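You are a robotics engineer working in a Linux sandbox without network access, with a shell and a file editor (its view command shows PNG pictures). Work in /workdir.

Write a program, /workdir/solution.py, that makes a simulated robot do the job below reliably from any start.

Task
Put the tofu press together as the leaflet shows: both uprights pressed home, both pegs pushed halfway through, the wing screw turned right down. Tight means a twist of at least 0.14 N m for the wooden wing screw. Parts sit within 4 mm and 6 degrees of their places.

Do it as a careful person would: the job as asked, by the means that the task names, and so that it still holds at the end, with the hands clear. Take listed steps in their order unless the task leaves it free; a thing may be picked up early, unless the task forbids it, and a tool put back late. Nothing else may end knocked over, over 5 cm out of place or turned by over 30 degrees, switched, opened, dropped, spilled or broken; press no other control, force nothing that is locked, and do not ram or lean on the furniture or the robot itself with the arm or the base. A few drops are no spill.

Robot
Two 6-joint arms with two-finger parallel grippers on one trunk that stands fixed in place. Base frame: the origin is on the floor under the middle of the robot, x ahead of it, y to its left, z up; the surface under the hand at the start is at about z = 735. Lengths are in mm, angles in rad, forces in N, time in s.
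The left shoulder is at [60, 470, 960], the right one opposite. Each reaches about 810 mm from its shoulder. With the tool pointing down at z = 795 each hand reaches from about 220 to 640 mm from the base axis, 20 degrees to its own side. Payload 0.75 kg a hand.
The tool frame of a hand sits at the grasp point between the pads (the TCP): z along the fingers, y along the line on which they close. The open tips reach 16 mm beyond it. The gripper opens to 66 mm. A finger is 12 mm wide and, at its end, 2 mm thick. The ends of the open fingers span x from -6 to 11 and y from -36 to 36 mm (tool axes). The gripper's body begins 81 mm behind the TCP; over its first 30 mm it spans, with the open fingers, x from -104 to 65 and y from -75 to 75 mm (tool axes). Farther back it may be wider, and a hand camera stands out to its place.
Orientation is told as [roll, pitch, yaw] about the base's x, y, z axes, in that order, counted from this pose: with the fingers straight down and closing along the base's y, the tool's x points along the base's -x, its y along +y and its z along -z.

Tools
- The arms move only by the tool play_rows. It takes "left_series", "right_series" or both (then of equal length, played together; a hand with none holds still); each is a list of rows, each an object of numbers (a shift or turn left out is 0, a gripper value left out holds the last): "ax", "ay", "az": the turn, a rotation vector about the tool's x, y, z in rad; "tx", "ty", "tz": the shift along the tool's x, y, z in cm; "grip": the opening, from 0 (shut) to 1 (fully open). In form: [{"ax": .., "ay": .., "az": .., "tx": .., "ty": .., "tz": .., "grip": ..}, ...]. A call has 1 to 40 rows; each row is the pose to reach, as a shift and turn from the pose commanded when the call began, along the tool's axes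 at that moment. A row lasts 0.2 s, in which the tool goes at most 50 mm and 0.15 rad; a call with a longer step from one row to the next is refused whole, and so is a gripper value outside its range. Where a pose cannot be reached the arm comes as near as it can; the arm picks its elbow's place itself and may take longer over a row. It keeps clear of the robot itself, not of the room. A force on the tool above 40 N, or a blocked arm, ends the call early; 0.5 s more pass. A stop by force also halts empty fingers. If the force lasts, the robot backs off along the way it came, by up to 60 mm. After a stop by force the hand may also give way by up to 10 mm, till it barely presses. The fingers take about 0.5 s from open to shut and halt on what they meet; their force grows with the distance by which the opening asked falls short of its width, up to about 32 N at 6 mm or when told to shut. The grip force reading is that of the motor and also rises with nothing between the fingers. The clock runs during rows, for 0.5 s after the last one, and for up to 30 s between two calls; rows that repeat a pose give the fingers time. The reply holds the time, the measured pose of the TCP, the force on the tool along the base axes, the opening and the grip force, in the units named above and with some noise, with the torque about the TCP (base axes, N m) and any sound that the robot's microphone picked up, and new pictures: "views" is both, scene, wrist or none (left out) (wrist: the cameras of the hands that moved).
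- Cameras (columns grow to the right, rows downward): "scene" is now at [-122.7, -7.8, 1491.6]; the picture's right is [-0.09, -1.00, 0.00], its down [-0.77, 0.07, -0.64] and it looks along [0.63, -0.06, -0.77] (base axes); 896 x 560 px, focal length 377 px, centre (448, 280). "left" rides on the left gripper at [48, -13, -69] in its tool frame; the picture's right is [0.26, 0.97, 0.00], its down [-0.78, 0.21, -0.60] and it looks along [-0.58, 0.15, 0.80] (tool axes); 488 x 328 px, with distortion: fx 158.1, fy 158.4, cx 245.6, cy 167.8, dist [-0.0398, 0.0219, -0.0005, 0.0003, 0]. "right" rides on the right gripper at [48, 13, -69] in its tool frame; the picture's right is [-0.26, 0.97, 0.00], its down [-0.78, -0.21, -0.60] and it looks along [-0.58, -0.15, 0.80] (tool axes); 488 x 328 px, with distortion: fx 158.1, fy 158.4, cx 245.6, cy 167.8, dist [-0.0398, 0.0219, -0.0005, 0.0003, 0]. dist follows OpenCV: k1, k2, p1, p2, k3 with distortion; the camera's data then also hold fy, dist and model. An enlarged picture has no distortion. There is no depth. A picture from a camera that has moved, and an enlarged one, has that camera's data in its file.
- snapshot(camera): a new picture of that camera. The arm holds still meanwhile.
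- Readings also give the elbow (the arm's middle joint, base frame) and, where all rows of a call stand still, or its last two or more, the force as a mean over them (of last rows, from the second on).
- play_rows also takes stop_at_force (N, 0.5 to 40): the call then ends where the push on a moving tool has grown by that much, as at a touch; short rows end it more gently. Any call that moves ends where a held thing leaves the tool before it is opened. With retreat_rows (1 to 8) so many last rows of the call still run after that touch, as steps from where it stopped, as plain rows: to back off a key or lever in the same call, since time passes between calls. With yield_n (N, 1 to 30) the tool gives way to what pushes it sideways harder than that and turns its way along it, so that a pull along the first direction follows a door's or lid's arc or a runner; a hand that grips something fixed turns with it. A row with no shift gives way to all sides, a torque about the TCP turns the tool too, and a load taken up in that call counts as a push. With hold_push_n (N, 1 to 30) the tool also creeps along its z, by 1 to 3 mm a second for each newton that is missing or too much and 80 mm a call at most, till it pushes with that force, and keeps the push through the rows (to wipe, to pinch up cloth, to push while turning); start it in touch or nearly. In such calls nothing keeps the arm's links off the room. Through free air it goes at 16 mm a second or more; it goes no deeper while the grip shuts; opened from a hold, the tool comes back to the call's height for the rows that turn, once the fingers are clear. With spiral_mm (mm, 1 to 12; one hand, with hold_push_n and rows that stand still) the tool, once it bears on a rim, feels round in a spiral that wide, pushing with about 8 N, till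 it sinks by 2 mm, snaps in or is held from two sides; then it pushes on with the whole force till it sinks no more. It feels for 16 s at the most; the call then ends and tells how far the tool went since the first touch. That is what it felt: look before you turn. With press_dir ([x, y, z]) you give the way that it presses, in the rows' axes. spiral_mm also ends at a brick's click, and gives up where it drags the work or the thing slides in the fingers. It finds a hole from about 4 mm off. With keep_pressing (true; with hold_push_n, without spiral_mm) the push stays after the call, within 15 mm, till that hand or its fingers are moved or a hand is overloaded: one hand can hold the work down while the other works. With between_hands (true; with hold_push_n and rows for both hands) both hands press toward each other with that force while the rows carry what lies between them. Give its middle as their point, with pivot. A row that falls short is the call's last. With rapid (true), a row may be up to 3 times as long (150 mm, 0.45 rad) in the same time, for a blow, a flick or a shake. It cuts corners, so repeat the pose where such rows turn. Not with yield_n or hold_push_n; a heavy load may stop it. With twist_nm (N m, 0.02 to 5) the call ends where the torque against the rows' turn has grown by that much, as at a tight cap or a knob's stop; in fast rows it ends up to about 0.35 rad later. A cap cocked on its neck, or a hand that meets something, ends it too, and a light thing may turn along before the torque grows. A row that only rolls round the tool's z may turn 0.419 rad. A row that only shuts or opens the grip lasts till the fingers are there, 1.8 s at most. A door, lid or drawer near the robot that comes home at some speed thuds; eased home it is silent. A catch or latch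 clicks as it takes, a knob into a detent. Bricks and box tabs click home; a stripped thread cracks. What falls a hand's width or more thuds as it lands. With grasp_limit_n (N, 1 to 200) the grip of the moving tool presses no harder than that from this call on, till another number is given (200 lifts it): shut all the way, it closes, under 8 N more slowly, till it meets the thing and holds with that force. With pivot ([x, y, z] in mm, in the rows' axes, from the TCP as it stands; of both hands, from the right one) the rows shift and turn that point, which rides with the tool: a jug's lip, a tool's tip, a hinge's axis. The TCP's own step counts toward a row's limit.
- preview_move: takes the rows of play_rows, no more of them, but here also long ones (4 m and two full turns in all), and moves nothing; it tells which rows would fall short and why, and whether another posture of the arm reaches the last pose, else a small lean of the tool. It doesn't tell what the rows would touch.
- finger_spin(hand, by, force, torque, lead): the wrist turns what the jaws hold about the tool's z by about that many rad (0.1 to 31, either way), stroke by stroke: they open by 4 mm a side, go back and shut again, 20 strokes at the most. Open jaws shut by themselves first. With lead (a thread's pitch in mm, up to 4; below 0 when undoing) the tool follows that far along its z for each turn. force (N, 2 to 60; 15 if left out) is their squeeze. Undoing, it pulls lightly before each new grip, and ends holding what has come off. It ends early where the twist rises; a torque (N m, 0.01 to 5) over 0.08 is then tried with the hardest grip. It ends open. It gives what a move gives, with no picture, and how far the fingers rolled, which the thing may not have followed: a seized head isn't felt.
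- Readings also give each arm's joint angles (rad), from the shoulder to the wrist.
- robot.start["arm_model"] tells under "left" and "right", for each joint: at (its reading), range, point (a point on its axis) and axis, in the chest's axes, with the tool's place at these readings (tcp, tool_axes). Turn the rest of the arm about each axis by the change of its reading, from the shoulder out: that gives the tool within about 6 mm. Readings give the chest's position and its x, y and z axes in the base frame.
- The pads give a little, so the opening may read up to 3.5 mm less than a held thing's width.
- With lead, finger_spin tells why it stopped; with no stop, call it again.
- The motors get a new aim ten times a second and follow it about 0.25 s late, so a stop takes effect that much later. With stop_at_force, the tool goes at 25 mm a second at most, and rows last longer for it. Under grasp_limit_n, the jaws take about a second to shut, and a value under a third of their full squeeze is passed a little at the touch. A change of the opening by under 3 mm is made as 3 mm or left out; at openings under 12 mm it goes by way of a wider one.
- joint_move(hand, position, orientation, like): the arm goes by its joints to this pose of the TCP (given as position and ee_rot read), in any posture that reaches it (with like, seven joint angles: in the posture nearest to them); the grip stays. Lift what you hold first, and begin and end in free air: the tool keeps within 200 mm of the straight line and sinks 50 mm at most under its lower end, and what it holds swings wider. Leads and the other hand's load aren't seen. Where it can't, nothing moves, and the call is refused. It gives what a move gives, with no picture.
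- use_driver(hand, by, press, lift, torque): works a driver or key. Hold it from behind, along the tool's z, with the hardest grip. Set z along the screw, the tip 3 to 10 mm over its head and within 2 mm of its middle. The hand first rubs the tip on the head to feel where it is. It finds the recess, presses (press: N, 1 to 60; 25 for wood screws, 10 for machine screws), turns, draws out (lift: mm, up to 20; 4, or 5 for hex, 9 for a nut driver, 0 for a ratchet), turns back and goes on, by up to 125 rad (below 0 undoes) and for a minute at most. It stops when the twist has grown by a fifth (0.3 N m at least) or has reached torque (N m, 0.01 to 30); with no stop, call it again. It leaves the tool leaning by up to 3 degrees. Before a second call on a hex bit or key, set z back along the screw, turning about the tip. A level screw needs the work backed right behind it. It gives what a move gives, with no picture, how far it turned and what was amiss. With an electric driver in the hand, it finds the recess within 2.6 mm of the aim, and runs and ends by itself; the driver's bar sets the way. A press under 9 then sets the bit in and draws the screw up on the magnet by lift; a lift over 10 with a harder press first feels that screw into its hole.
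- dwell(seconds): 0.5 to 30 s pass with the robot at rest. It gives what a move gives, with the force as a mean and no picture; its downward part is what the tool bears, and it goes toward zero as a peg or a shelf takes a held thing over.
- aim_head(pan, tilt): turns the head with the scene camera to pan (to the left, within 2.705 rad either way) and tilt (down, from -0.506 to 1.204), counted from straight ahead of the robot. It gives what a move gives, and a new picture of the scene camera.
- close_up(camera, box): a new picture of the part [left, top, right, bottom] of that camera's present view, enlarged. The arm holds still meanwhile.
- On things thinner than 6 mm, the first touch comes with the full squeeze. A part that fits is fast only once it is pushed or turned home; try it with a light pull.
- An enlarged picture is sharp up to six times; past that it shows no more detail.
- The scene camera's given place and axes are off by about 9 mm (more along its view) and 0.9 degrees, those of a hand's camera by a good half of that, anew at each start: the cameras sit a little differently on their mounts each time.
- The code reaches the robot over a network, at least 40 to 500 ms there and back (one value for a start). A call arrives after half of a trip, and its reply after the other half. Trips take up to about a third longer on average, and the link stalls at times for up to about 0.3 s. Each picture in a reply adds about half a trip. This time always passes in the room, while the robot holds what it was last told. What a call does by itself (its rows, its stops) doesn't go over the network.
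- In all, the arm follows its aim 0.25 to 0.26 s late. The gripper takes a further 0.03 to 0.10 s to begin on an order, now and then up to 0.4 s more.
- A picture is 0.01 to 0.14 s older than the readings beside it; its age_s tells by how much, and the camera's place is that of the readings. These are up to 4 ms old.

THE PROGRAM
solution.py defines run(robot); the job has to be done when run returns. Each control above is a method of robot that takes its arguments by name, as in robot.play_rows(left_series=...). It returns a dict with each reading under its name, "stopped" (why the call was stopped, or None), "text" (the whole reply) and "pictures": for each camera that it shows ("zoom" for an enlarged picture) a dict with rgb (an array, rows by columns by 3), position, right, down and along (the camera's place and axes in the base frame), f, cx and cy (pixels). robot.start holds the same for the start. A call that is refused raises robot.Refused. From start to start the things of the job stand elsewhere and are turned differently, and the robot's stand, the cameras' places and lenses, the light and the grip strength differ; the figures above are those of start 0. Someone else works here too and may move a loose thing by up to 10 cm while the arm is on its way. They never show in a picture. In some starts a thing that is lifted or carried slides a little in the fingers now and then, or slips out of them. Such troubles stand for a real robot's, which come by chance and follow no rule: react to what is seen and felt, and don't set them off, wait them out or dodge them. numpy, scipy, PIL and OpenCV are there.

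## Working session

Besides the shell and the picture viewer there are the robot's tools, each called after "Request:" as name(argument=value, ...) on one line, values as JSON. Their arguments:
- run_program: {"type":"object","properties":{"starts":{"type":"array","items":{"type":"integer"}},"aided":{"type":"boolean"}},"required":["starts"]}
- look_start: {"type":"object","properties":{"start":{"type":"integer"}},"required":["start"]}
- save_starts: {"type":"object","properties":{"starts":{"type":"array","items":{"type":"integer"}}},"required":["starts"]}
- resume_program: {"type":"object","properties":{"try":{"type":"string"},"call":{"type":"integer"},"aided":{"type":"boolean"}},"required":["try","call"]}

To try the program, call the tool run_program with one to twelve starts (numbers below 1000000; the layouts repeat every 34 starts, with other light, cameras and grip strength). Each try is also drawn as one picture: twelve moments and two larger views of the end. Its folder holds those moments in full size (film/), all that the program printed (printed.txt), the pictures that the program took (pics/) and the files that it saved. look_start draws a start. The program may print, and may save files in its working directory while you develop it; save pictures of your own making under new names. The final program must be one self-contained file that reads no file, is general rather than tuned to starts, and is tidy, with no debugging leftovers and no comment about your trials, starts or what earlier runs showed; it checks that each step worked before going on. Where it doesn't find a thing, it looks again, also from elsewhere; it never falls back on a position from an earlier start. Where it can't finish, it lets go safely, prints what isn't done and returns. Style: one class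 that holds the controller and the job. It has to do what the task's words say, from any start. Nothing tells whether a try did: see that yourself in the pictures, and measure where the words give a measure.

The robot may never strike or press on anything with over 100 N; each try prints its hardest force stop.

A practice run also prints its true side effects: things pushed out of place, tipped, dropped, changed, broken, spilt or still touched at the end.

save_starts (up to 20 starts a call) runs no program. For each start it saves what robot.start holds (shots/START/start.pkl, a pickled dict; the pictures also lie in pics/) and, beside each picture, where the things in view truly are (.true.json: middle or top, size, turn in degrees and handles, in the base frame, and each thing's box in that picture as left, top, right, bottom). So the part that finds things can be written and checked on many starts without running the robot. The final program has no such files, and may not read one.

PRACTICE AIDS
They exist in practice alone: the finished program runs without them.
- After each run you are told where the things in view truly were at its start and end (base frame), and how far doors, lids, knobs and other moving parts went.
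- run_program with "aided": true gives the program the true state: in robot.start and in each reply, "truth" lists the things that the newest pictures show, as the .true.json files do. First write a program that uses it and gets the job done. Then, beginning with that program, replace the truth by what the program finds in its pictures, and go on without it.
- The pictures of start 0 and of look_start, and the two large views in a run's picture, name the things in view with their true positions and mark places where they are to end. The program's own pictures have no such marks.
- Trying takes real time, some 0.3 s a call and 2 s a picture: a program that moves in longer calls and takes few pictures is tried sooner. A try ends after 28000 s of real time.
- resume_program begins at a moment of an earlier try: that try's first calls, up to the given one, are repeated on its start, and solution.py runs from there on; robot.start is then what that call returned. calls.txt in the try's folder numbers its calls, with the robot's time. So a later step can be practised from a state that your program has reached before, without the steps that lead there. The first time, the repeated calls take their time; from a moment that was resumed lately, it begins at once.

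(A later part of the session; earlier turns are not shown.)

```bash
cd /workdir && cat src/j_plan.py src/m_run.py
```

```text
    # ------------------------------------------------------------ planning

    HANDOVER_COST, RELAY_COST = 6.0, 32.0

    def strain(self, arm, tools):
        """How awkward each run of tool poses (last axis but two) is for an arm; inf if beyond it."""
        tools = np.array(tools)
        tools[..., :3, 3] -= arm.error[6:9]
        q, left = backward(arm, tools)
        q = q - arm.error[:6]
        room = np.minimum(q - arm.limits[:, 0], arm.limits[:, 1] - q).min(-1)
        cost = (22 / np.maximum(left - 3, 1e-3) + 0.12 / np.maximum(room - 0.08, 1e-5)
                + 0.2 / np.maximum(q[..., 4] - 0.15, 1e-5)).max(-1)
        jump = np.abs(q - q[..., :1, :]).max((-1, -2))
        return np.where((cost < 7) & (jump < 0.9), cost + jump, np.inf)

    def run_costs(self, arm, tools, openings, solids, slack=0.0):
        """The cost of each run of tool poses, with the hand's opening at each of them."""
        shape = tools.shape[:-3]
        openings = np.broadcast_to(openings, tools.shape[:-2]).reshape(-1, tools.shape[-3])
        tools = tools.reshape(-1, *tools.shape[-3:])
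        costs = self.strain(arm, tools)
        some = np.nonzero(np.isfinite(costs))[0]
        if len(some):
            keys = np.round(np.c_[tools[some, 0, :3].reshape(-1, 12) * 20 + 0.013, openings[some, 0]])
            _, first, back = np.unique(keys.astype(int), axis=0, return_index=True, return_inverse=True)
            room = hand_room(tools[some[first]], openings[some[first]], solids).min(1)[back.ravel()] + slack
            costs[some] += np.where(room > 0.3, 3 / (np.maximum(room, 0.3) + 0.5) - 0.35, np.inf)
        return costs.reshape(shape)

    def goal(self, step, out=0.0):
        """Where a step's part belongs, going by where its mates truly are, so many mm short of home."""
        home = self.base.local @ step.home
        moves = [carry(world(mate.part) @ inverse(self.base.local @ mate.part.home), self.in_kit(point))
                 - self.in_kit(point) for mate, point in step.mates]
        if len(moves) == 2:
            span = self.in_kit(step.mates[1][1]) - self.in_kit(step.mates[0][1])
            home = nudge(home, np.r_[0, 0, 0, 0, 0, np.cross(span, moves[1] - moves[0])[2] / (span @ span)])
        way = self.base.local[:3, :3] @ step.way
        move = np.mean(moves, 0) if moves else np.zeros(3)
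        return shifted(home, move - (move @ way + out) * way)

    def put_costs(self, arm, part, step, grasps, widths, slack=0.0):
        """What it costs to set a part in from each grasp, for each of its like turns and for each
        distance short of home at which it may be let go of."""
        costs, spans = [], widths[:, None, None] + np.array([0, 0, RELEASE, RELEASE])
        solids = self.obstacles(without=[part])
        for last in step.lasts:
            outs = (step.entry + 22, max(step.entry / 2, last), last, last)
            tools = np.array([self.goal(step, out) for out in outs]) @ (part.kind.twins @ grasps[:, None])[:, :, None]
            tools[:, :, 3] = backed(tools[:, :, 3], 30)
            costs.append(self.run_costs(arm, tools, spans, solids, slack) + 0.3 * (last - step.lasts[0]))
        return np.stack(costs, -1)

    def guard_costs(self, arm, tools, openings):
        """What it costs to come near the robot's body, which it guards by its own readings. That
        counts for more with each grasp that has failed."""
        read = forward(arm, backward(arm, pose(-arm.error[6:9]) @ tools)[0] - arm.error[:6])[0]
        room = hand_room(read, openings, solids_of([self.guard]), 30.0)
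        return np.where(room > 7, (6 - 0.2 * room) * (1 + len(self.failures)), np.inf)

    def pick_costs(self, arm, part, way):
        """What it costs to take a part by each grasp; those like one that has failed cost more."""
        kind = part.kind
        at = world(part) @ kind.grasps @ way.lean
        tools = np.stack([at, backed(at, 18), backed(at, 40), pose(30 * Z) @ at], 1)
        costs = self.run_costs(arm, tools, opening_for(kind, way)[:, None], self.obstacles(without=[part]), way.slack)
        some = np.isfinite(costs)
        costs[some] += self.guard_costs(arm, at[some], opening_for(kind, way)[some])
        for failed in self.failures:
            costs += 2.5 * (np.linalg.norm((at - failed) * [40, 40, 40, 1], axis=(1, 2)) < 28)
        return np.where((kind.widths > 23) | (way.angle == 0), costs + way.cost, np.inf)

    def pair_costs(self, kind, grasp, width, opening, takes):
        """What it costs for the other hand to take each of these grasps while this one holds."""
        ways = np.stack([backed(kind.grasps[takes], d) for d in (0, 20, 45)], 1)
        hands = [frame(grasp, shape=hand_shape(round(span))) for span in (width, opening)]
        hands.append(frame(backed(grasp, 25), shape=hands[1].shape))
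        room = hand_room(ways, kind.openings[takes, None], solids_of(hands), 20.0).min(1)
        return np.where(room > 5, 14 / np.maximum(room, 5) - 0.7, np.inf)

    def spread_best(self, kind, costs, count):
        """The cheapest grasps, leaving out those much like a cheaper one."""
        marks = carry_all(kind.grasps, np.array([PAD, (0, 0, -45), (25, 0, 0)])).reshape(len(costs), -1)
        costs, chosen = costs.copy(), []
        while len(chosen) < count and np.isfinite(costs.min()):
            chosen.append(int(costs.argmin()))
            costs[np.linalg.norm(marks - marks[chosen[-1]], axis=1) < (12 if len(kind.twins) == 2 else 24)] = np.inf
        return np.array(chosen, int)

    def values(self, part, step):
        """For each arm, what it costs to finish the step from each grasp without letting go."""
        kind = part.kind
        return {arm.side: self.put_costs(arm, part, step, kind.grasps, kind.widths).min((1, 2)) + kind.costs
                for arm in self.arms}

    def passes(self, kind, grasp, width, opening, theirs, mine):
        """The other hand's grasps, with what it costs to finish by way of each. Where that hand
        cannot finish, it is to hold the part while this one takes it anew."""
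        takes = self.spread_best(kind, theirs, 40)
        costs = self.pair_costs(kind, grasp, width, opening, takes) + theirs[takes] if len(takes) else np.zeros(0)
        if not np.isfinite(costs).any():
            takes, costs = self.spread_best(kind, kind.costs, 150), np.full(150, np.inf)
            costs = costs[:len(takes)]
            for last in self.spread_best(kind, mine, 8):
                onward = self.pair_costs(kind, kind.grasps[last], kind.widths[last], kind.openings[last], takes)
                costs = np.minimum(costs, onward + mine[last] + self.HANDOVER_COST)
            costs = costs + 0.5 * kind.costs[takes] + self.pair_costs(kind, grasp, width, opening, takes)
        return takes, costs + self.HANDOVER_COST

    def plan_pick(self, part, step):
        """The arm, grasp and manner with which the step costs least in all. At worst the part is taken
        only to be laid down again where it is handier."""
        kind, values, options = part.kind, self.values(part, step), []
        for way in MANNERS:
            if any(o.cost < 10 + way.cost and o.way.cost < way.cost for o in options):
                continue
            for arm in self.arms:
                picks = self.pick_costs(arm, part, way)
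                mine, theirs = values[arm.side], values[self.other(arm).side]
                for costs in (picks + mine, picks + 0.5 * kind.costs + self.RELAY_COST):
                    options.append(Record(arm=arm, index=int(costs.argmin()), way=way, cost=costs.min(), direct=True))
                for k in self.spread_best(kind, picks + 0.5 * kind.costs, 24):
                    start = picks[k] + 0.5 * kind.costs[k]
                    if start + self.HANDOVER_COST + min(theirs.min(), 9 + mine.min()) < min(o.cost for o in options):
                        costs = self.passes(kind, kind.grasps[k], kind.widths[k], kind.openings[k], theirs, mine)[1]
                        options.append(Record(arm=arm, index=k, way=way, cost=start + costs.min(), direct=False))
        return min(options, key=lambda option: option.cost)

    def plan_meeting(self, giver, part, step):
        """The other hand's grasp, and a pose of the part at which both arms are at ease; or None."""
        kind, taker, grasp = part.kind, self.other(giver), inverse(part.local)
        values = self.values(part, step)
        takes, costs = self.passes(kind, grasp, part.width, part.width + RELEASE, values[taker.side], values[giver.side])
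        chance = np.random.default_rng(1)
        places = np.tile(np.eye(4), (5000, 1, 1))
        places[:, :3, :3] = Rotation.from_quat(chance.standard_normal((5000, 4))).as_matrix()
        places[:, :3, 3] = chance.uniform((280, -90, SURFACE + 110), (460, 90, SURFACE + 240), (5000, 3))
        gives = np.stack([places @ grasp, backed(places @ grasp, 45)], 1)
        overhang = np.maximum(self.on_board((-180, 0, 0))[0] - places[:, 0, 3], 0)
        ease = self.strain(giver, gives) + (places[:, 2, 3] - SURFACE - 110) / 80 + overhang / 40
        places, gives, ease = (v[np.isfinite(ease)] for v in (places, gives, ease))
        solids, best = self.obstacles(without=[part]), None
        for k in np.argsort(costs)[:5]:
            if not np.isfinite(costs[k]):
                break
            tools = np.stack([backed(places @ kind.grasps[takes[k]], d) for d in (0, 45, 80)], 1)
            total = costs[k] + 0.6 * (ease + self.strain(taker, tools))
            some = np.argsort(total)[:250]
            room = np.minimum(hand_room(np.concatenate([tools[some], gives[some]], 1), 50.0, solids, 30.0).min(1),
                              clearance(carry_all(places[some], kind.shape.skin), 0, solids).min(1))
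            total = np.where(room >= 27, total[some], np.inf)
            if np.isfinite(total.min()) and (best is None or total.min() < best.cost):
                best = Record(cost=total.min(), index=takes[k], place=places[some[total.argmin()]])
        return best

    def plan_touch(self, part, line):
        """An arm, and its pose for any point, with which the shut fingertips can follow a line downward."""
        axes = Rotation.from_quat(np.random.default_rng(2).standard_normal((9000, 4))).as_matrix()
        leans = np.arccos(-axes[:, 2, 2])
        axes, leans = axes[leans < 65 * DEG], leans[leans < 65 * DEG]
        corners = np.array([(x, y, 16) for x in (-1.3, 8.3) for y in (-2.5, 2.5)]) @ axes.transpose(0, 2, 1)
        tips = corners[np.arange(len(axes)), corners[..., 2].argmin(1)]
        tools = np.tile(np.eye(4), (len(axes), len(line), 1, 1))
        tools[..., :3, :3], tools[..., :3, 3] = axes[:, None], line - tips[:, None]
        solids = self.obstacles(without=[part])
        costs = np.array([self.run_costs(arm, tools, 0.0, solids) + 4 * leans ** 2 for arm in self.arms])
        side, k = np.unravel_index(costs.argmin(), costs.shape)
        if not np.isfinite(costs.min()):
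            raise Trouble(f"the top of the {part.name} is out of reach")
        return self.arms[side], lambda point: pose(point - tips[k], axes[k])

    def plan_rest(self, arm, step):
        """A tool pose at which the held part lies on a free spot of the board, as it would by itself if
        the arm can manage that, and from which the step can be done."""
        part, chance, count = arm.held, np.random.default_rng(3), 6000
        rests, twins = (np.array(turns)[chance.integers(len(turns), size=count), :3, :3]
                        for turns in (part.kind.rests, part.kind.twins))
        tilts = chance.standard_normal((count, 3)) * chance.choice((0, 0, 0.25, 0.7), (count, 1))
        middles = np.array([carry(inverse(self.board.local), world(part)[:3, 3]), (-150, 0, 0)])
        spots = chance.choice(middles, count) + chance.standard_normal((count, 3)) * chance.choice((40, 150), (count, 1))
        places = np.tile(np.eye(4), (count, 1, 1))
        places[:, :3, :3] = turn(chance.uniform(-np.pi, np.pi, (count, 1)) * Z) @ turn(tilts) @ rests @ twins
        places[:, :3, 3] = self.on_board(np.clip(spots, (-165, -390, BOARD_TOP), (60, 390, BOARD_TOP)))
        places[:, 2, 3] += 1.0 - (places[:, 2, :3] @ part.shape.skin.T).min(1)
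        tools, solids = places @ inverse(part.local), self.obstacles(without=[part])
        runs = np.stack([tools, backed(tools, 30), pose(40 * Z) @ tools], 1)
        costs = self.run_costs(arm, runs, part.width + RELEASE, solids, 1.0) + 20 * np.linalg.norm(tilts, axis=1)
        some = np.nonzero(np.isfinite(costs))[0]
        if not len(some):
            raise Trouble(f"there is no room to lay the {part.name} down")
        room = clearance(carry_all(pose(25 * Z) @ places[some], part.shape.skin[::2]), 0, solids, 25.0).min(1)
        costs = costs[some] - room + np.abs(backward(arm, tools[some])[0] - arm.q).sum(1)
        grasp, best = part.local, (np.inf, None)
        for k in np.argsort(costs)[:25]:
            if best[0] > costs[k] + 0.5 * self.RELAY_COST:
                part.local = inverse(arm.tool.local) @ places[some[k]]
                best = min(best, (costs[k] + min(self.plan_pick(part, step).cost, 50), some[k]))
        part.local = grasp
        return tools[best[1]]

    def lay_out_steps(self):
        """The leaflet's steps. Home is the part's pose in kit axes and way the way it goes in. It has
        to pass gates, so many mm short of home, with some play; it may be let go of at any of lasts.
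        Before the first gate it is kept clear of its way by so much, to get over an edge."""
        kinds = self.kinds

        def step(name, kind, place, gates, play, axes=None, way=-Z, mates=(), lasts=(0,), clear=0 * Z):
            self.steps.append(Record(name=name, kind=kind, home=pose(place, axes), gates=gates, entry=gates[0],
                                     play=play, way=way, mates=mates, lasts=lasts, clear=clear, part=None,
                                     begun=False, done=False))
            return self.steps[-1]

        longs = [step(name + " long side", kinds.long, (k * GROOVE_X, 0, 27), [6], 0.5)
                 for name, k in (("far", 1), ("near", -1))]
        sides = (("left", 1), ("right", -1))
        for name, k in sides:
            step(name + " short side", kinds.short, (0, k * NOTCH_Y, 30), [60, 30], 0.5, turn(np.pi * unit(X + Y)),
                 mates=[(side, (side.home[0, 3], k * NOTCH_Y, 45)) for side in longs], lasts=(0, 9, 18))
        plate = step("plate", kinds.plate, (0, 0, 19), [60], 1.0, lasts=(0, 6, 12, 20))
        step("block", kinds.block, (0, 0, 38), [50, 28], 0.8, mates=[(plate, (0, 0, 30))])
        posts = [step(name + " upright", kinds.upright, (0, k * POST_Y, 53), [18], 0.5) for name, k in sides]
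        beam = step("beam", kinds.beam, (0, 0, 88), [48], 0.7,
                    mates=[(post, post.home[:3, 3] + 65 * Z) for post in posts])
        for (name, k), post in zip(sides, posts):
            step(name + " peg", kinds.peg, (0, k * POST_Y, 104.5), [52, 29], 0.6, turn(np.pi / 2 * Y), X,
                 [(post, (0, k * POST_Y, 105))], (0, 26), 4.5 * Z)
        step("wing screw", kinds.screw, (0, 0, 100.6), [34.9], 0.8, mates=[(beam, (0, 0, 100))], lasts=(18.5,))

    # ------------------------------------------------------------ after trouble

    def forget(self, part):
        if part.step:
            part.step.part = None
        self.parts = [other for other in self.parts if other is not part]

    def back_out(self, arm, step):
        """Draws a held part out of its place, or away from whatever else it is near."""
        misfit = self.misfit(arm.held, step)
        if misfit.aside < 15 and misfit.out < step.entry + 15:
            self.slide(arm, shifted(arm.tool.local, (misfit.out - step.entry - 20) * self.way_in(step)), 5.0)
        else:
            self.withdraw(arm)

    def sits_well(self, arm):
        """Finds how a part now sits in the fingers, which it may have swung in; tells whether it could."""
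        part = arm.held
        views = [self.picture(eye, self.outline(part), 30) for eye in (arm.eye, self.head)]
        swings = [pose(PAD, turn(angle * DEG * Y)) @ pose(-PAD) @ part.local for angle in (0, -25, 25, -55, 55)]
        return self.best_match(views, part, swings, swinging(part, 6, 10)) > 0.58 and self.holds_firmly(arm)

    def review_base(self, views):
        """Seeks the base, more and more widely, till it matches well."""
        start, best = self.base.local.copy(), (0.5, None)
        for shift in (2, 7, 15, 35, 60):
            share = self.best_match(views, self.base, [start, self.base.local.copy()], sliding(shift, min(0.5 * shift, 12)))
            if share > best[0] + 0.03:
                best = (share, self.base.local)
            if share > 0.76:
                break
        self.base.local = start if best[1] is None else best[1]
        if best[1] is None:
            raise Trouble("the base is not in sight")

    def review_place(self, step):
        """Looks whether a step's part is in its place, whatever was believed."""
        part = step.part or self.new_part(step.kind, step.home)
        if not step.part:
            part.parent, part.home = self.base, step.home
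            self.parts.append(part)
        outs = {step.lasts[0], self.misfit(part, step).out if step.part else step.lasts[-1]}
        yaws = range(0, 180, 30) if step.kind is self.kinds.screw else [0]
        starts = [part.local] + [inverse(self.base.local) @ self.goal(step, out) @ pose(axes=turn(yaw * DEG * Z))
                                 for yaw in yaws for out in outs]
        views = [self.picture(self.head, self.outline(part), 25)]
        if self.best_match(views, part, starts, self.wandering(part, 5, 10)) > (0.62 if step.part else 0.7):
            part.step, step.part = step, part
            part.home = min(step.home @ part.kind.twins, key=lambda home: length(gap(home, part.local)[3:]))
        else:
            self.forget(part)

    def review(self, views, step):
        """Checks the loose parts against these pictures, and seeks those that are gone. One that was
        on its way in and is found nowhere else for certain may have dropped into its place."""
        for part in [part for part in self.parts if part.parent is None]:
            start, doubt = part.local.copy(), part.doubt + self.wandering(part, 1.5, 2)
            result = self.match(views, [part], [part], [start], [doubt])
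            part.local, part.doubt = start, doubt
            if result.seen(part) > 8 and result.share(part) < 0.5:
                self.forget(part)
        empty_handed = not any(arm.held for arm in self.arms)
        if empty_handed and step.part:
            self.review_place(step)
        self.find_parts(views)
        doubtful = [part for part in self.parts if part.kind is step.kind and not part.step
                    and (part.merit < 0.55 or self.on_base(part))]
        if empty_handed and step.begun and not step.part and (doubtful or self.missing(step.kind)):
            self.review_place(step)
            if self.missing(step.kind) < 0:
                self.forget(min(doubtful, key=lambda part: part.merit))

    def recover(self, step, thorough):
        """Frees the hands and looks at everything anew. When thorough, or where the step's part is
        not found, that is also done from above with the hands' cameras."""
        for arm in sorted(self.arms, key=lambda arm: bool(arm.held)):
            if arm.held and arm.held.step:
                self.let_go(arm)
            elif arm.held and arm.opening < 2.5:
                self.forget(arm.held)
                arm.held = None
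            if arm.held:
                arm.held.width = min(arm.held.width, arm.opening + 2)
                self.back_out(arm, step)
                if not self.sits_well(arm) or thorough:
                    self.lay_aside(arm, step)
            else:
                self.withdraw(arm)
                self.park(arm)
        views = self.survey()
        self.review_base(views)
        self.review(views, step)
        for arm in self.arms:
            if not any(hand.held for hand in self.arms) and (thorough or self.missing(step.kind)):
                self.review(self.overlook(arm), step)
                self.park(arm)

    # ------------------------------------------------------------ the job

    def prepare(self):
        """Finds the kit and its parts, and learns how far off the arms' readings are."""
        self.lay_out_steps()
        for arm in self.arms:
            self.sync(arm, self.rest_pose(arm))
        views = self.find_kit(0.0, 0.85) or self.find_kit(0.12, 0.75) or self.find_kit(-0.12, 0.95)
        if not views:
            raise Trouble("the press's base was not found")
        self.find_parts(views)
        self.note_clutter(views)
        for arm in self.arms:
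            self.calibrate(arm)
            self.park(arm)

    def complete(self, step):
        """Does what is left to do of a step, and checks that its part is home."""
        kind, kinds, arms = step.kind, self.kinds, []
        if not step.part:
            self.sounds, arms = [], [self.fetch(step)]
            self.put(arms[0], step)
            if kind is kinds.upright:
                self.press(arms[0], step, world(step.part)[:3, 3], 23)
            self.let_go(arms[0])
            if among(kind, (kinds.short, kinds.plate)) and self.misfit(step.part, step).out > 4:
                self.follow_fall(arms[0], step)
        part = step.part
        for mends in range(4):
            if kind is kinds.peg:
                if arms:
                    self.park(arms.pop())
                self.bed_in(step)
            if self.look_at(arms, part, step).share(part) < 0.62 and (arms or kind is kinds.peg):
                raise Trouble(f"the {part.name} is not clearly seen in its place")
            misfit = self.misfit(part, step)
            if misfit.aside > 4.5 or misfit.askew > 15 * DEG or misfit.lag > step.entry - 1.5:
                break
            if kind is kinds.screw:
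                return self.wind_down(step)
            near = abs(misfit.out if kind is kinds.peg else misfit.lag) < 2.0 + 0.4 * mends and misfit.askew < 5 * DEG
            if near and (kind is not kinds.upright or self.snapped() or mends > 1):
                return
            if mends < 3 and (kind is kinds.peg or misfit.lag > -2):
                arms = [self.push_through(step) if kind is kinds.peg else self.tamp(step)]
            elif arms:
                self.park(arms.pop())
        attach(part, None)
        part.step = step.part = None
        raise Trouble(f"the {part.name} does not sit in its place")

    def carry_out(self, step):
        self.failures, step.done = [], False
        for attempt in range(10):
            try:
                if attempt:
                    self.recover(step, attempt % 4 == 0)
                self.complete(step)
                step.done = True
                return
            except (Trouble, self.robot.Refused) as trouble:
                print(f"{step.name}: {trouble}")
        raise Trouble(f"the {step.name} could not be fitted")

    def clear_hands(self):
        """Lets go of whatever is held, safely, and takes the arms out of the way."""
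        for arm in sorted(self.arms, key=lambda arm: bool(arm.held)):
            try:
                if arm.held and arm.held.step:
                    self.let_go(arm)
                elif arm.held and arm.opening > 2.5:
                    arm.held.width = arm.opening
                    step = next(step for step in self.steps if not step.done)
                    self.back_out(arm, step)
                    self.lay_aside(arm, step)
                arm.held = None
                self.withdraw(arm)
                self.park(arm)
            except (Trouble, self.robot.Refused) as trouble:
                print(trouble)

    def last_look(self):
        """Checks, with the hands clear, that the parts that can be seen have stayed in their places."""
        parts = [step.part for step in self.steps if step.done]
        for part in parts:
            part.doubt = part.doubt + self.wandering(part, 1.0, 1.0)
        seen = self.look([], parts, np.vstack([self.outline(part) for part in parts]))
        for part in parts:
            misfit = self.misfit(part, part.step)
            if seen.seen(part) > 8 and (seen.share(part) < 0.3 or np.hypot(misfit.out, misfit.aside) > 4):
                part.step.done = False

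    def run(self):
        try:
            self.prepare()
            for step in self.steps:
                self.carry_out(step)
            self.clear_hands()
            for step in self.steps:
                if step.kind is self.kinds.peg:
                    self.carry_out(step)
            self.clear_hands()
            self.last_look()
        except (Trouble, self.robot.Refused) as trouble:
            print(trouble)
            if self.base:
                self.clear_hands()
        left = [step.name for step in self.steps if not step.done]
        print("Not done: " + ", ".join(left) if left else "The tofu press is put together.")


def run(robot):
    TofuPress(robot).run()
```

```bash
cd /workdir && sed -n 8,160p src/i_see.py
```

```text
        """The base and the parts that are on it."""
        return [self.base] + [part for part in self.parts if part.parent is self.base]

    def picture(self, eye, points, margin=12.0):
        """An enlarged picture that takes in these points, with so many mm around them."""
        lens = self.lenses[eye.name]
        local = carry(inverse(world(eye)), points)
        depth = np.maximum(local[:, 2:], 0.3 * np.linalg.norm(local, axis=1, keepdims=True))
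        pixels, border = lens.centre + lens.f * local[:, :2] / depth, lens.f * margin / depth
        low, high = np.clip((pixels - border).min(0), 0, lens.size), np.clip((pixels + border).max(0), 0, lens.size)
        size = lens.size * np.clip(((high - low) / lens.size).max(), 1 / 6, 0.98)
        corner = np.clip((low + high - size) / 2, 0, lens.size - size)
        reply = self.robot.close_up(camera=eye.name, box=np.r_[corner, corner + size].tolist())
        return new_view(reply["pictures"]["zoom"], eye)

    def in_kit(self, points):
        return carry(self.base.local, points)

    def on_board(self, points):
        return carry(world(self.board), points)

    def over_base(self, points):
        return (np.abs(carry(inverse(self.base.local), points)[..., :2]) < (100, 150)).all(-1)

    def new_part(self, kind, place, shift=2.0, angle=2.0):
        part = frame(place, shape=kind.shape, name=kind.name)
        part.kind, part.doubt, part.step, part.merit = kind, np.linalg.inv(spread(shift, angle)), None, 1.0
        return part

    def find_kit(self, pan, tilt):
        """Finds the base with the board and its racks, and with them the head camera's true pose.
        Gives pictures of the table, or None."""
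        picture = self.take(self.robot.aim_head(pan=pan, tilt=tilt))["pictures"]["scene"]
        given = camera_pose(picture)
        self.head = frame(given, name="scene")
        view = new_view(picture, self.head)
        self.base = frame(pose(), shape=base_shape())
        self.board = frame(pose(), self.base, board_shape())
        self.table = frame(pose(), self.board)
        self.table.fronts = np.full(len(STRIPS), 130)
        turns = turn(np.arange(-16, 17, 4)[:, None] * DEG * Z)
        spots = level_net((330, 720), (-260, 260), SURFACE - TABLE_TOP, 6)
        tone = view.image[..., 1]
        wood = np.clip((tone - np.percentile(sample(tone, project(view, spots)[0]), 25) - 0.18) / 0.2, 0, 1)
        scores = sweep(view, self.base.shape, turns, spots, wood, np.zeros(wood.shape, bool))
        kinds, flipped = self.kinds, turn(np.pi * X)
        stowed = [(kinds.long, pose((x, 300, 9))) for x in (30, 85)]
        stowed += [(kinds.short, pose((x, 300, 6), flipped)) for x in (-30, -85)]
        stowed += [(kinds.peg, pose((-155, y, -10), turn(np.pi / 2 * Y))) for y in (-200, -255)]
        self.parts = [self.new_part(kind, place, 1.5, 1.0) for kind, place in stowed]
        for part in self.parts:
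            part.parent = self.base
        things = [self.base, self.board] + self.parts
        level = np.diag([10, 10, 0.01, 1e-5, 1e-5, 3 * DEG]) ** 2
        depth = 14 ** 2 * np.outer(*[np.r_[given[:3, 2], 0, 0, 0]] * 2)
        head_belief = (self.head, given, np.linalg.inv(np.linalg.inv(spread(7, 0.8)) + depth))
        for _ in range(4):
            k, i = np.unravel_index(scores.argmax(), scores.shape)
            scores[:, np.linalg.norm(spots - spots[i], axis=1) < 25] = -9
            self.base.local, self.head.local = pose(spots[i], turns[k]), given.copy()
            views = self.survey()
            for _ in range(3):
                search(views, things, things, self.base, level * 0.3)
                search(views, things, things, self.head, np.linalg.inv(spread(3, 0.3)) + depth, 3000)
                beliefs = [(self.base, self.base.local.copy(), np.linalg.inv(level * 4)), head_belief]
                result = fit(views, things, things, beliefs, (9, 6, 4, 2.5, 1.5))
                if min(result.share(self.base), result.share(*things)) > 0.68:
                    break
            if result.share(*things) > 0.58:
                break
        else:
            return None
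        views += [self.picture(self.head, self.in_kit([(-85, -135, -24), (-85, 135, -24), (85, 0, 0)]))]
        fit(views, things, things, beliefs, (2.5, 1.5, 1, 1))
        for node in self.parts + [self.board]:
            attach(node, None)
        self.base.doubt = sliding(0.5)
        self.head.home = self.head.local.copy()
        return views[:2]

    def survey(self):
        return [self.picture(self.head, self.on_board([(-260, 560 * s, -30), (-260, -60 * s, -30), (110, 0, 40)]))
                for s in (1, -1)]

    def overlook(self, arm):
        """Pictures of an arm's side of the table from above, by its hand's camera."""
        side = np.sign(arm.shoulder[1])
        self.grip(arm, FULL_OPENING)
        self.travel(arm, self.posture(arm, self.within_reach(arm, pose(self.on_board((-90, 150 * side, 250)), TOOL_DOWN))))
        self.look([arm], [], self.outline(self.base), head=False)
        return [self.picture(arm.eye, self.on_board([(x, y * side, BOARD_TOP) for x in (-190, 160) for y in span]))
                for span in ((-40, 240), (200, 480))]

    def within_reach(self, arm, tool):
        while backward(arm, tool)[1] < 25:
            tool = shifted(tool, 10 * unit(arm.shoulder - tool[:3, 3]) * [1, 1, 0.2])
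        return tool

    def outline(self, part, near=None, reach=70.0):
        """A thing's skin in the base frame, or what of it lies within reach of a point."""
        points = carry(world(part), part.shape.skin)
        if near is None:
            return points
        distances = np.linalg.norm(points - near, axis=1)
        return points[distances < max(reach, distances.min() + 10)]

    def woodiness(self, view):
        """Where a picture shows any wood, and where pale wood. Wood is redder than the board; in a glare
        it is hardly so, but much lighter."""
        pixels = project(view, self.on_board(level_net((-210, 110), (-440, 440), BOARD_TOP, 20)))[0]
        pixels = pixels[((pixels > 0) & (pixels < view.size)).all(1)]
        colours = sample(view.image, pixels) if len(pixels) > 8 else view.image.reshape(-1, 3)
        tones = colours[:, 1] + 0.5 * colours[:, 2]
        plain = np.median(colours[tones <= np.percentile(tones, 50 if len(pixels) > 8 else 20)], axis=0)
        light, red, yellow = np.moveaxis(view.image - plain, 2, 0)
        glaring = np.minimum((light - 0.36) / 0.1, np.minimum(red - 0.05, yellow + 0.03) / 0.06)
        wood = np.clip(np.maximum((red + 0.5 * yellow - 0.2) / 0.18, glaring), 0, 1)
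        return wood, wood * np.clip(np.minimum(0.56 - red, light + 0.45) / 0.1, 0, 1)

    def wood_in(self, view, kind):
        """Where a picture has the colour of a kind of part, and where that tells nothing."""
        (wood, pale), nodes = self.woodiness(view), [node for node in self.blockers() if node is not self.board]
        grid = np.mgrid[0:view.size[1], 0:view.size[0]][::-1].transpose(1, 2, 0)
        x, y, _ = np.moveaxis(carry(inverse(self.board.local), ray_to_level(view, grid, SURFACE)), 2, 0)
        beyond = (x < -252) | (x > np.interp(y, STRIPS, self.table.fronts)) | (np.abs(y) > 585)
        if kind.pale:
            wood = np.where(silhouette(view, [self.base], 3), pale, wood)
            nodes = [node for node in nodes if node is not self.base]
        return wood, beyond | silhouette(view, nodes, 2)

    def note_clutter(self, views):
        """Notes, strip by strip, how far the table behind the board is free of other things."""
        depths = np.arange(128, 206, 3)
        points = self.on_board(np.stack(np.broadcast_arrays(depths[:, None], STRIPS, TABLE_TOP), -1))
        taken = np.zeros(points.shape[:2], bool)
        for view in views:
            pixels = project(view, points)[0]
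            other = self.woodiness(view)[0] * ~silhouette(view, [self.base] + self.parts, 4)
            taken |= (sample(other, pixels) > 0.5) & ((pixels > 0) & (pixels < view.size)).all(-1)
        fronts = np.where(taken, depths[:, None], np.where(np.abs(STRIPS) < 230, 160, depths[-1])).min(0)
        self.table.fronts = minimum_filter1d(fronts, 5) - 3
        self.table.shape = table_shape(self.table.fronts)

    def sight(self, view, part):
        return unit(world(part)[:3, 3] - world(view.eye)[:3, 3])

    def lay_down(self, part, view, perched):
        """Slides a part along the camera's line of sight till it rests on the board or the table. It is left
        higher where it would lie well inside some other thing or, if perched, on the first thing it meets."""
        up = part.local[:3, 2] * np.sign(part.local[2, 2])
        if up[2] > np.cos(8 * DEG):
            part.local = nudge(part.local, np.r_[0, 0, 0, np.cross(up, Z)])
        ray = self.sight(view, part)
```

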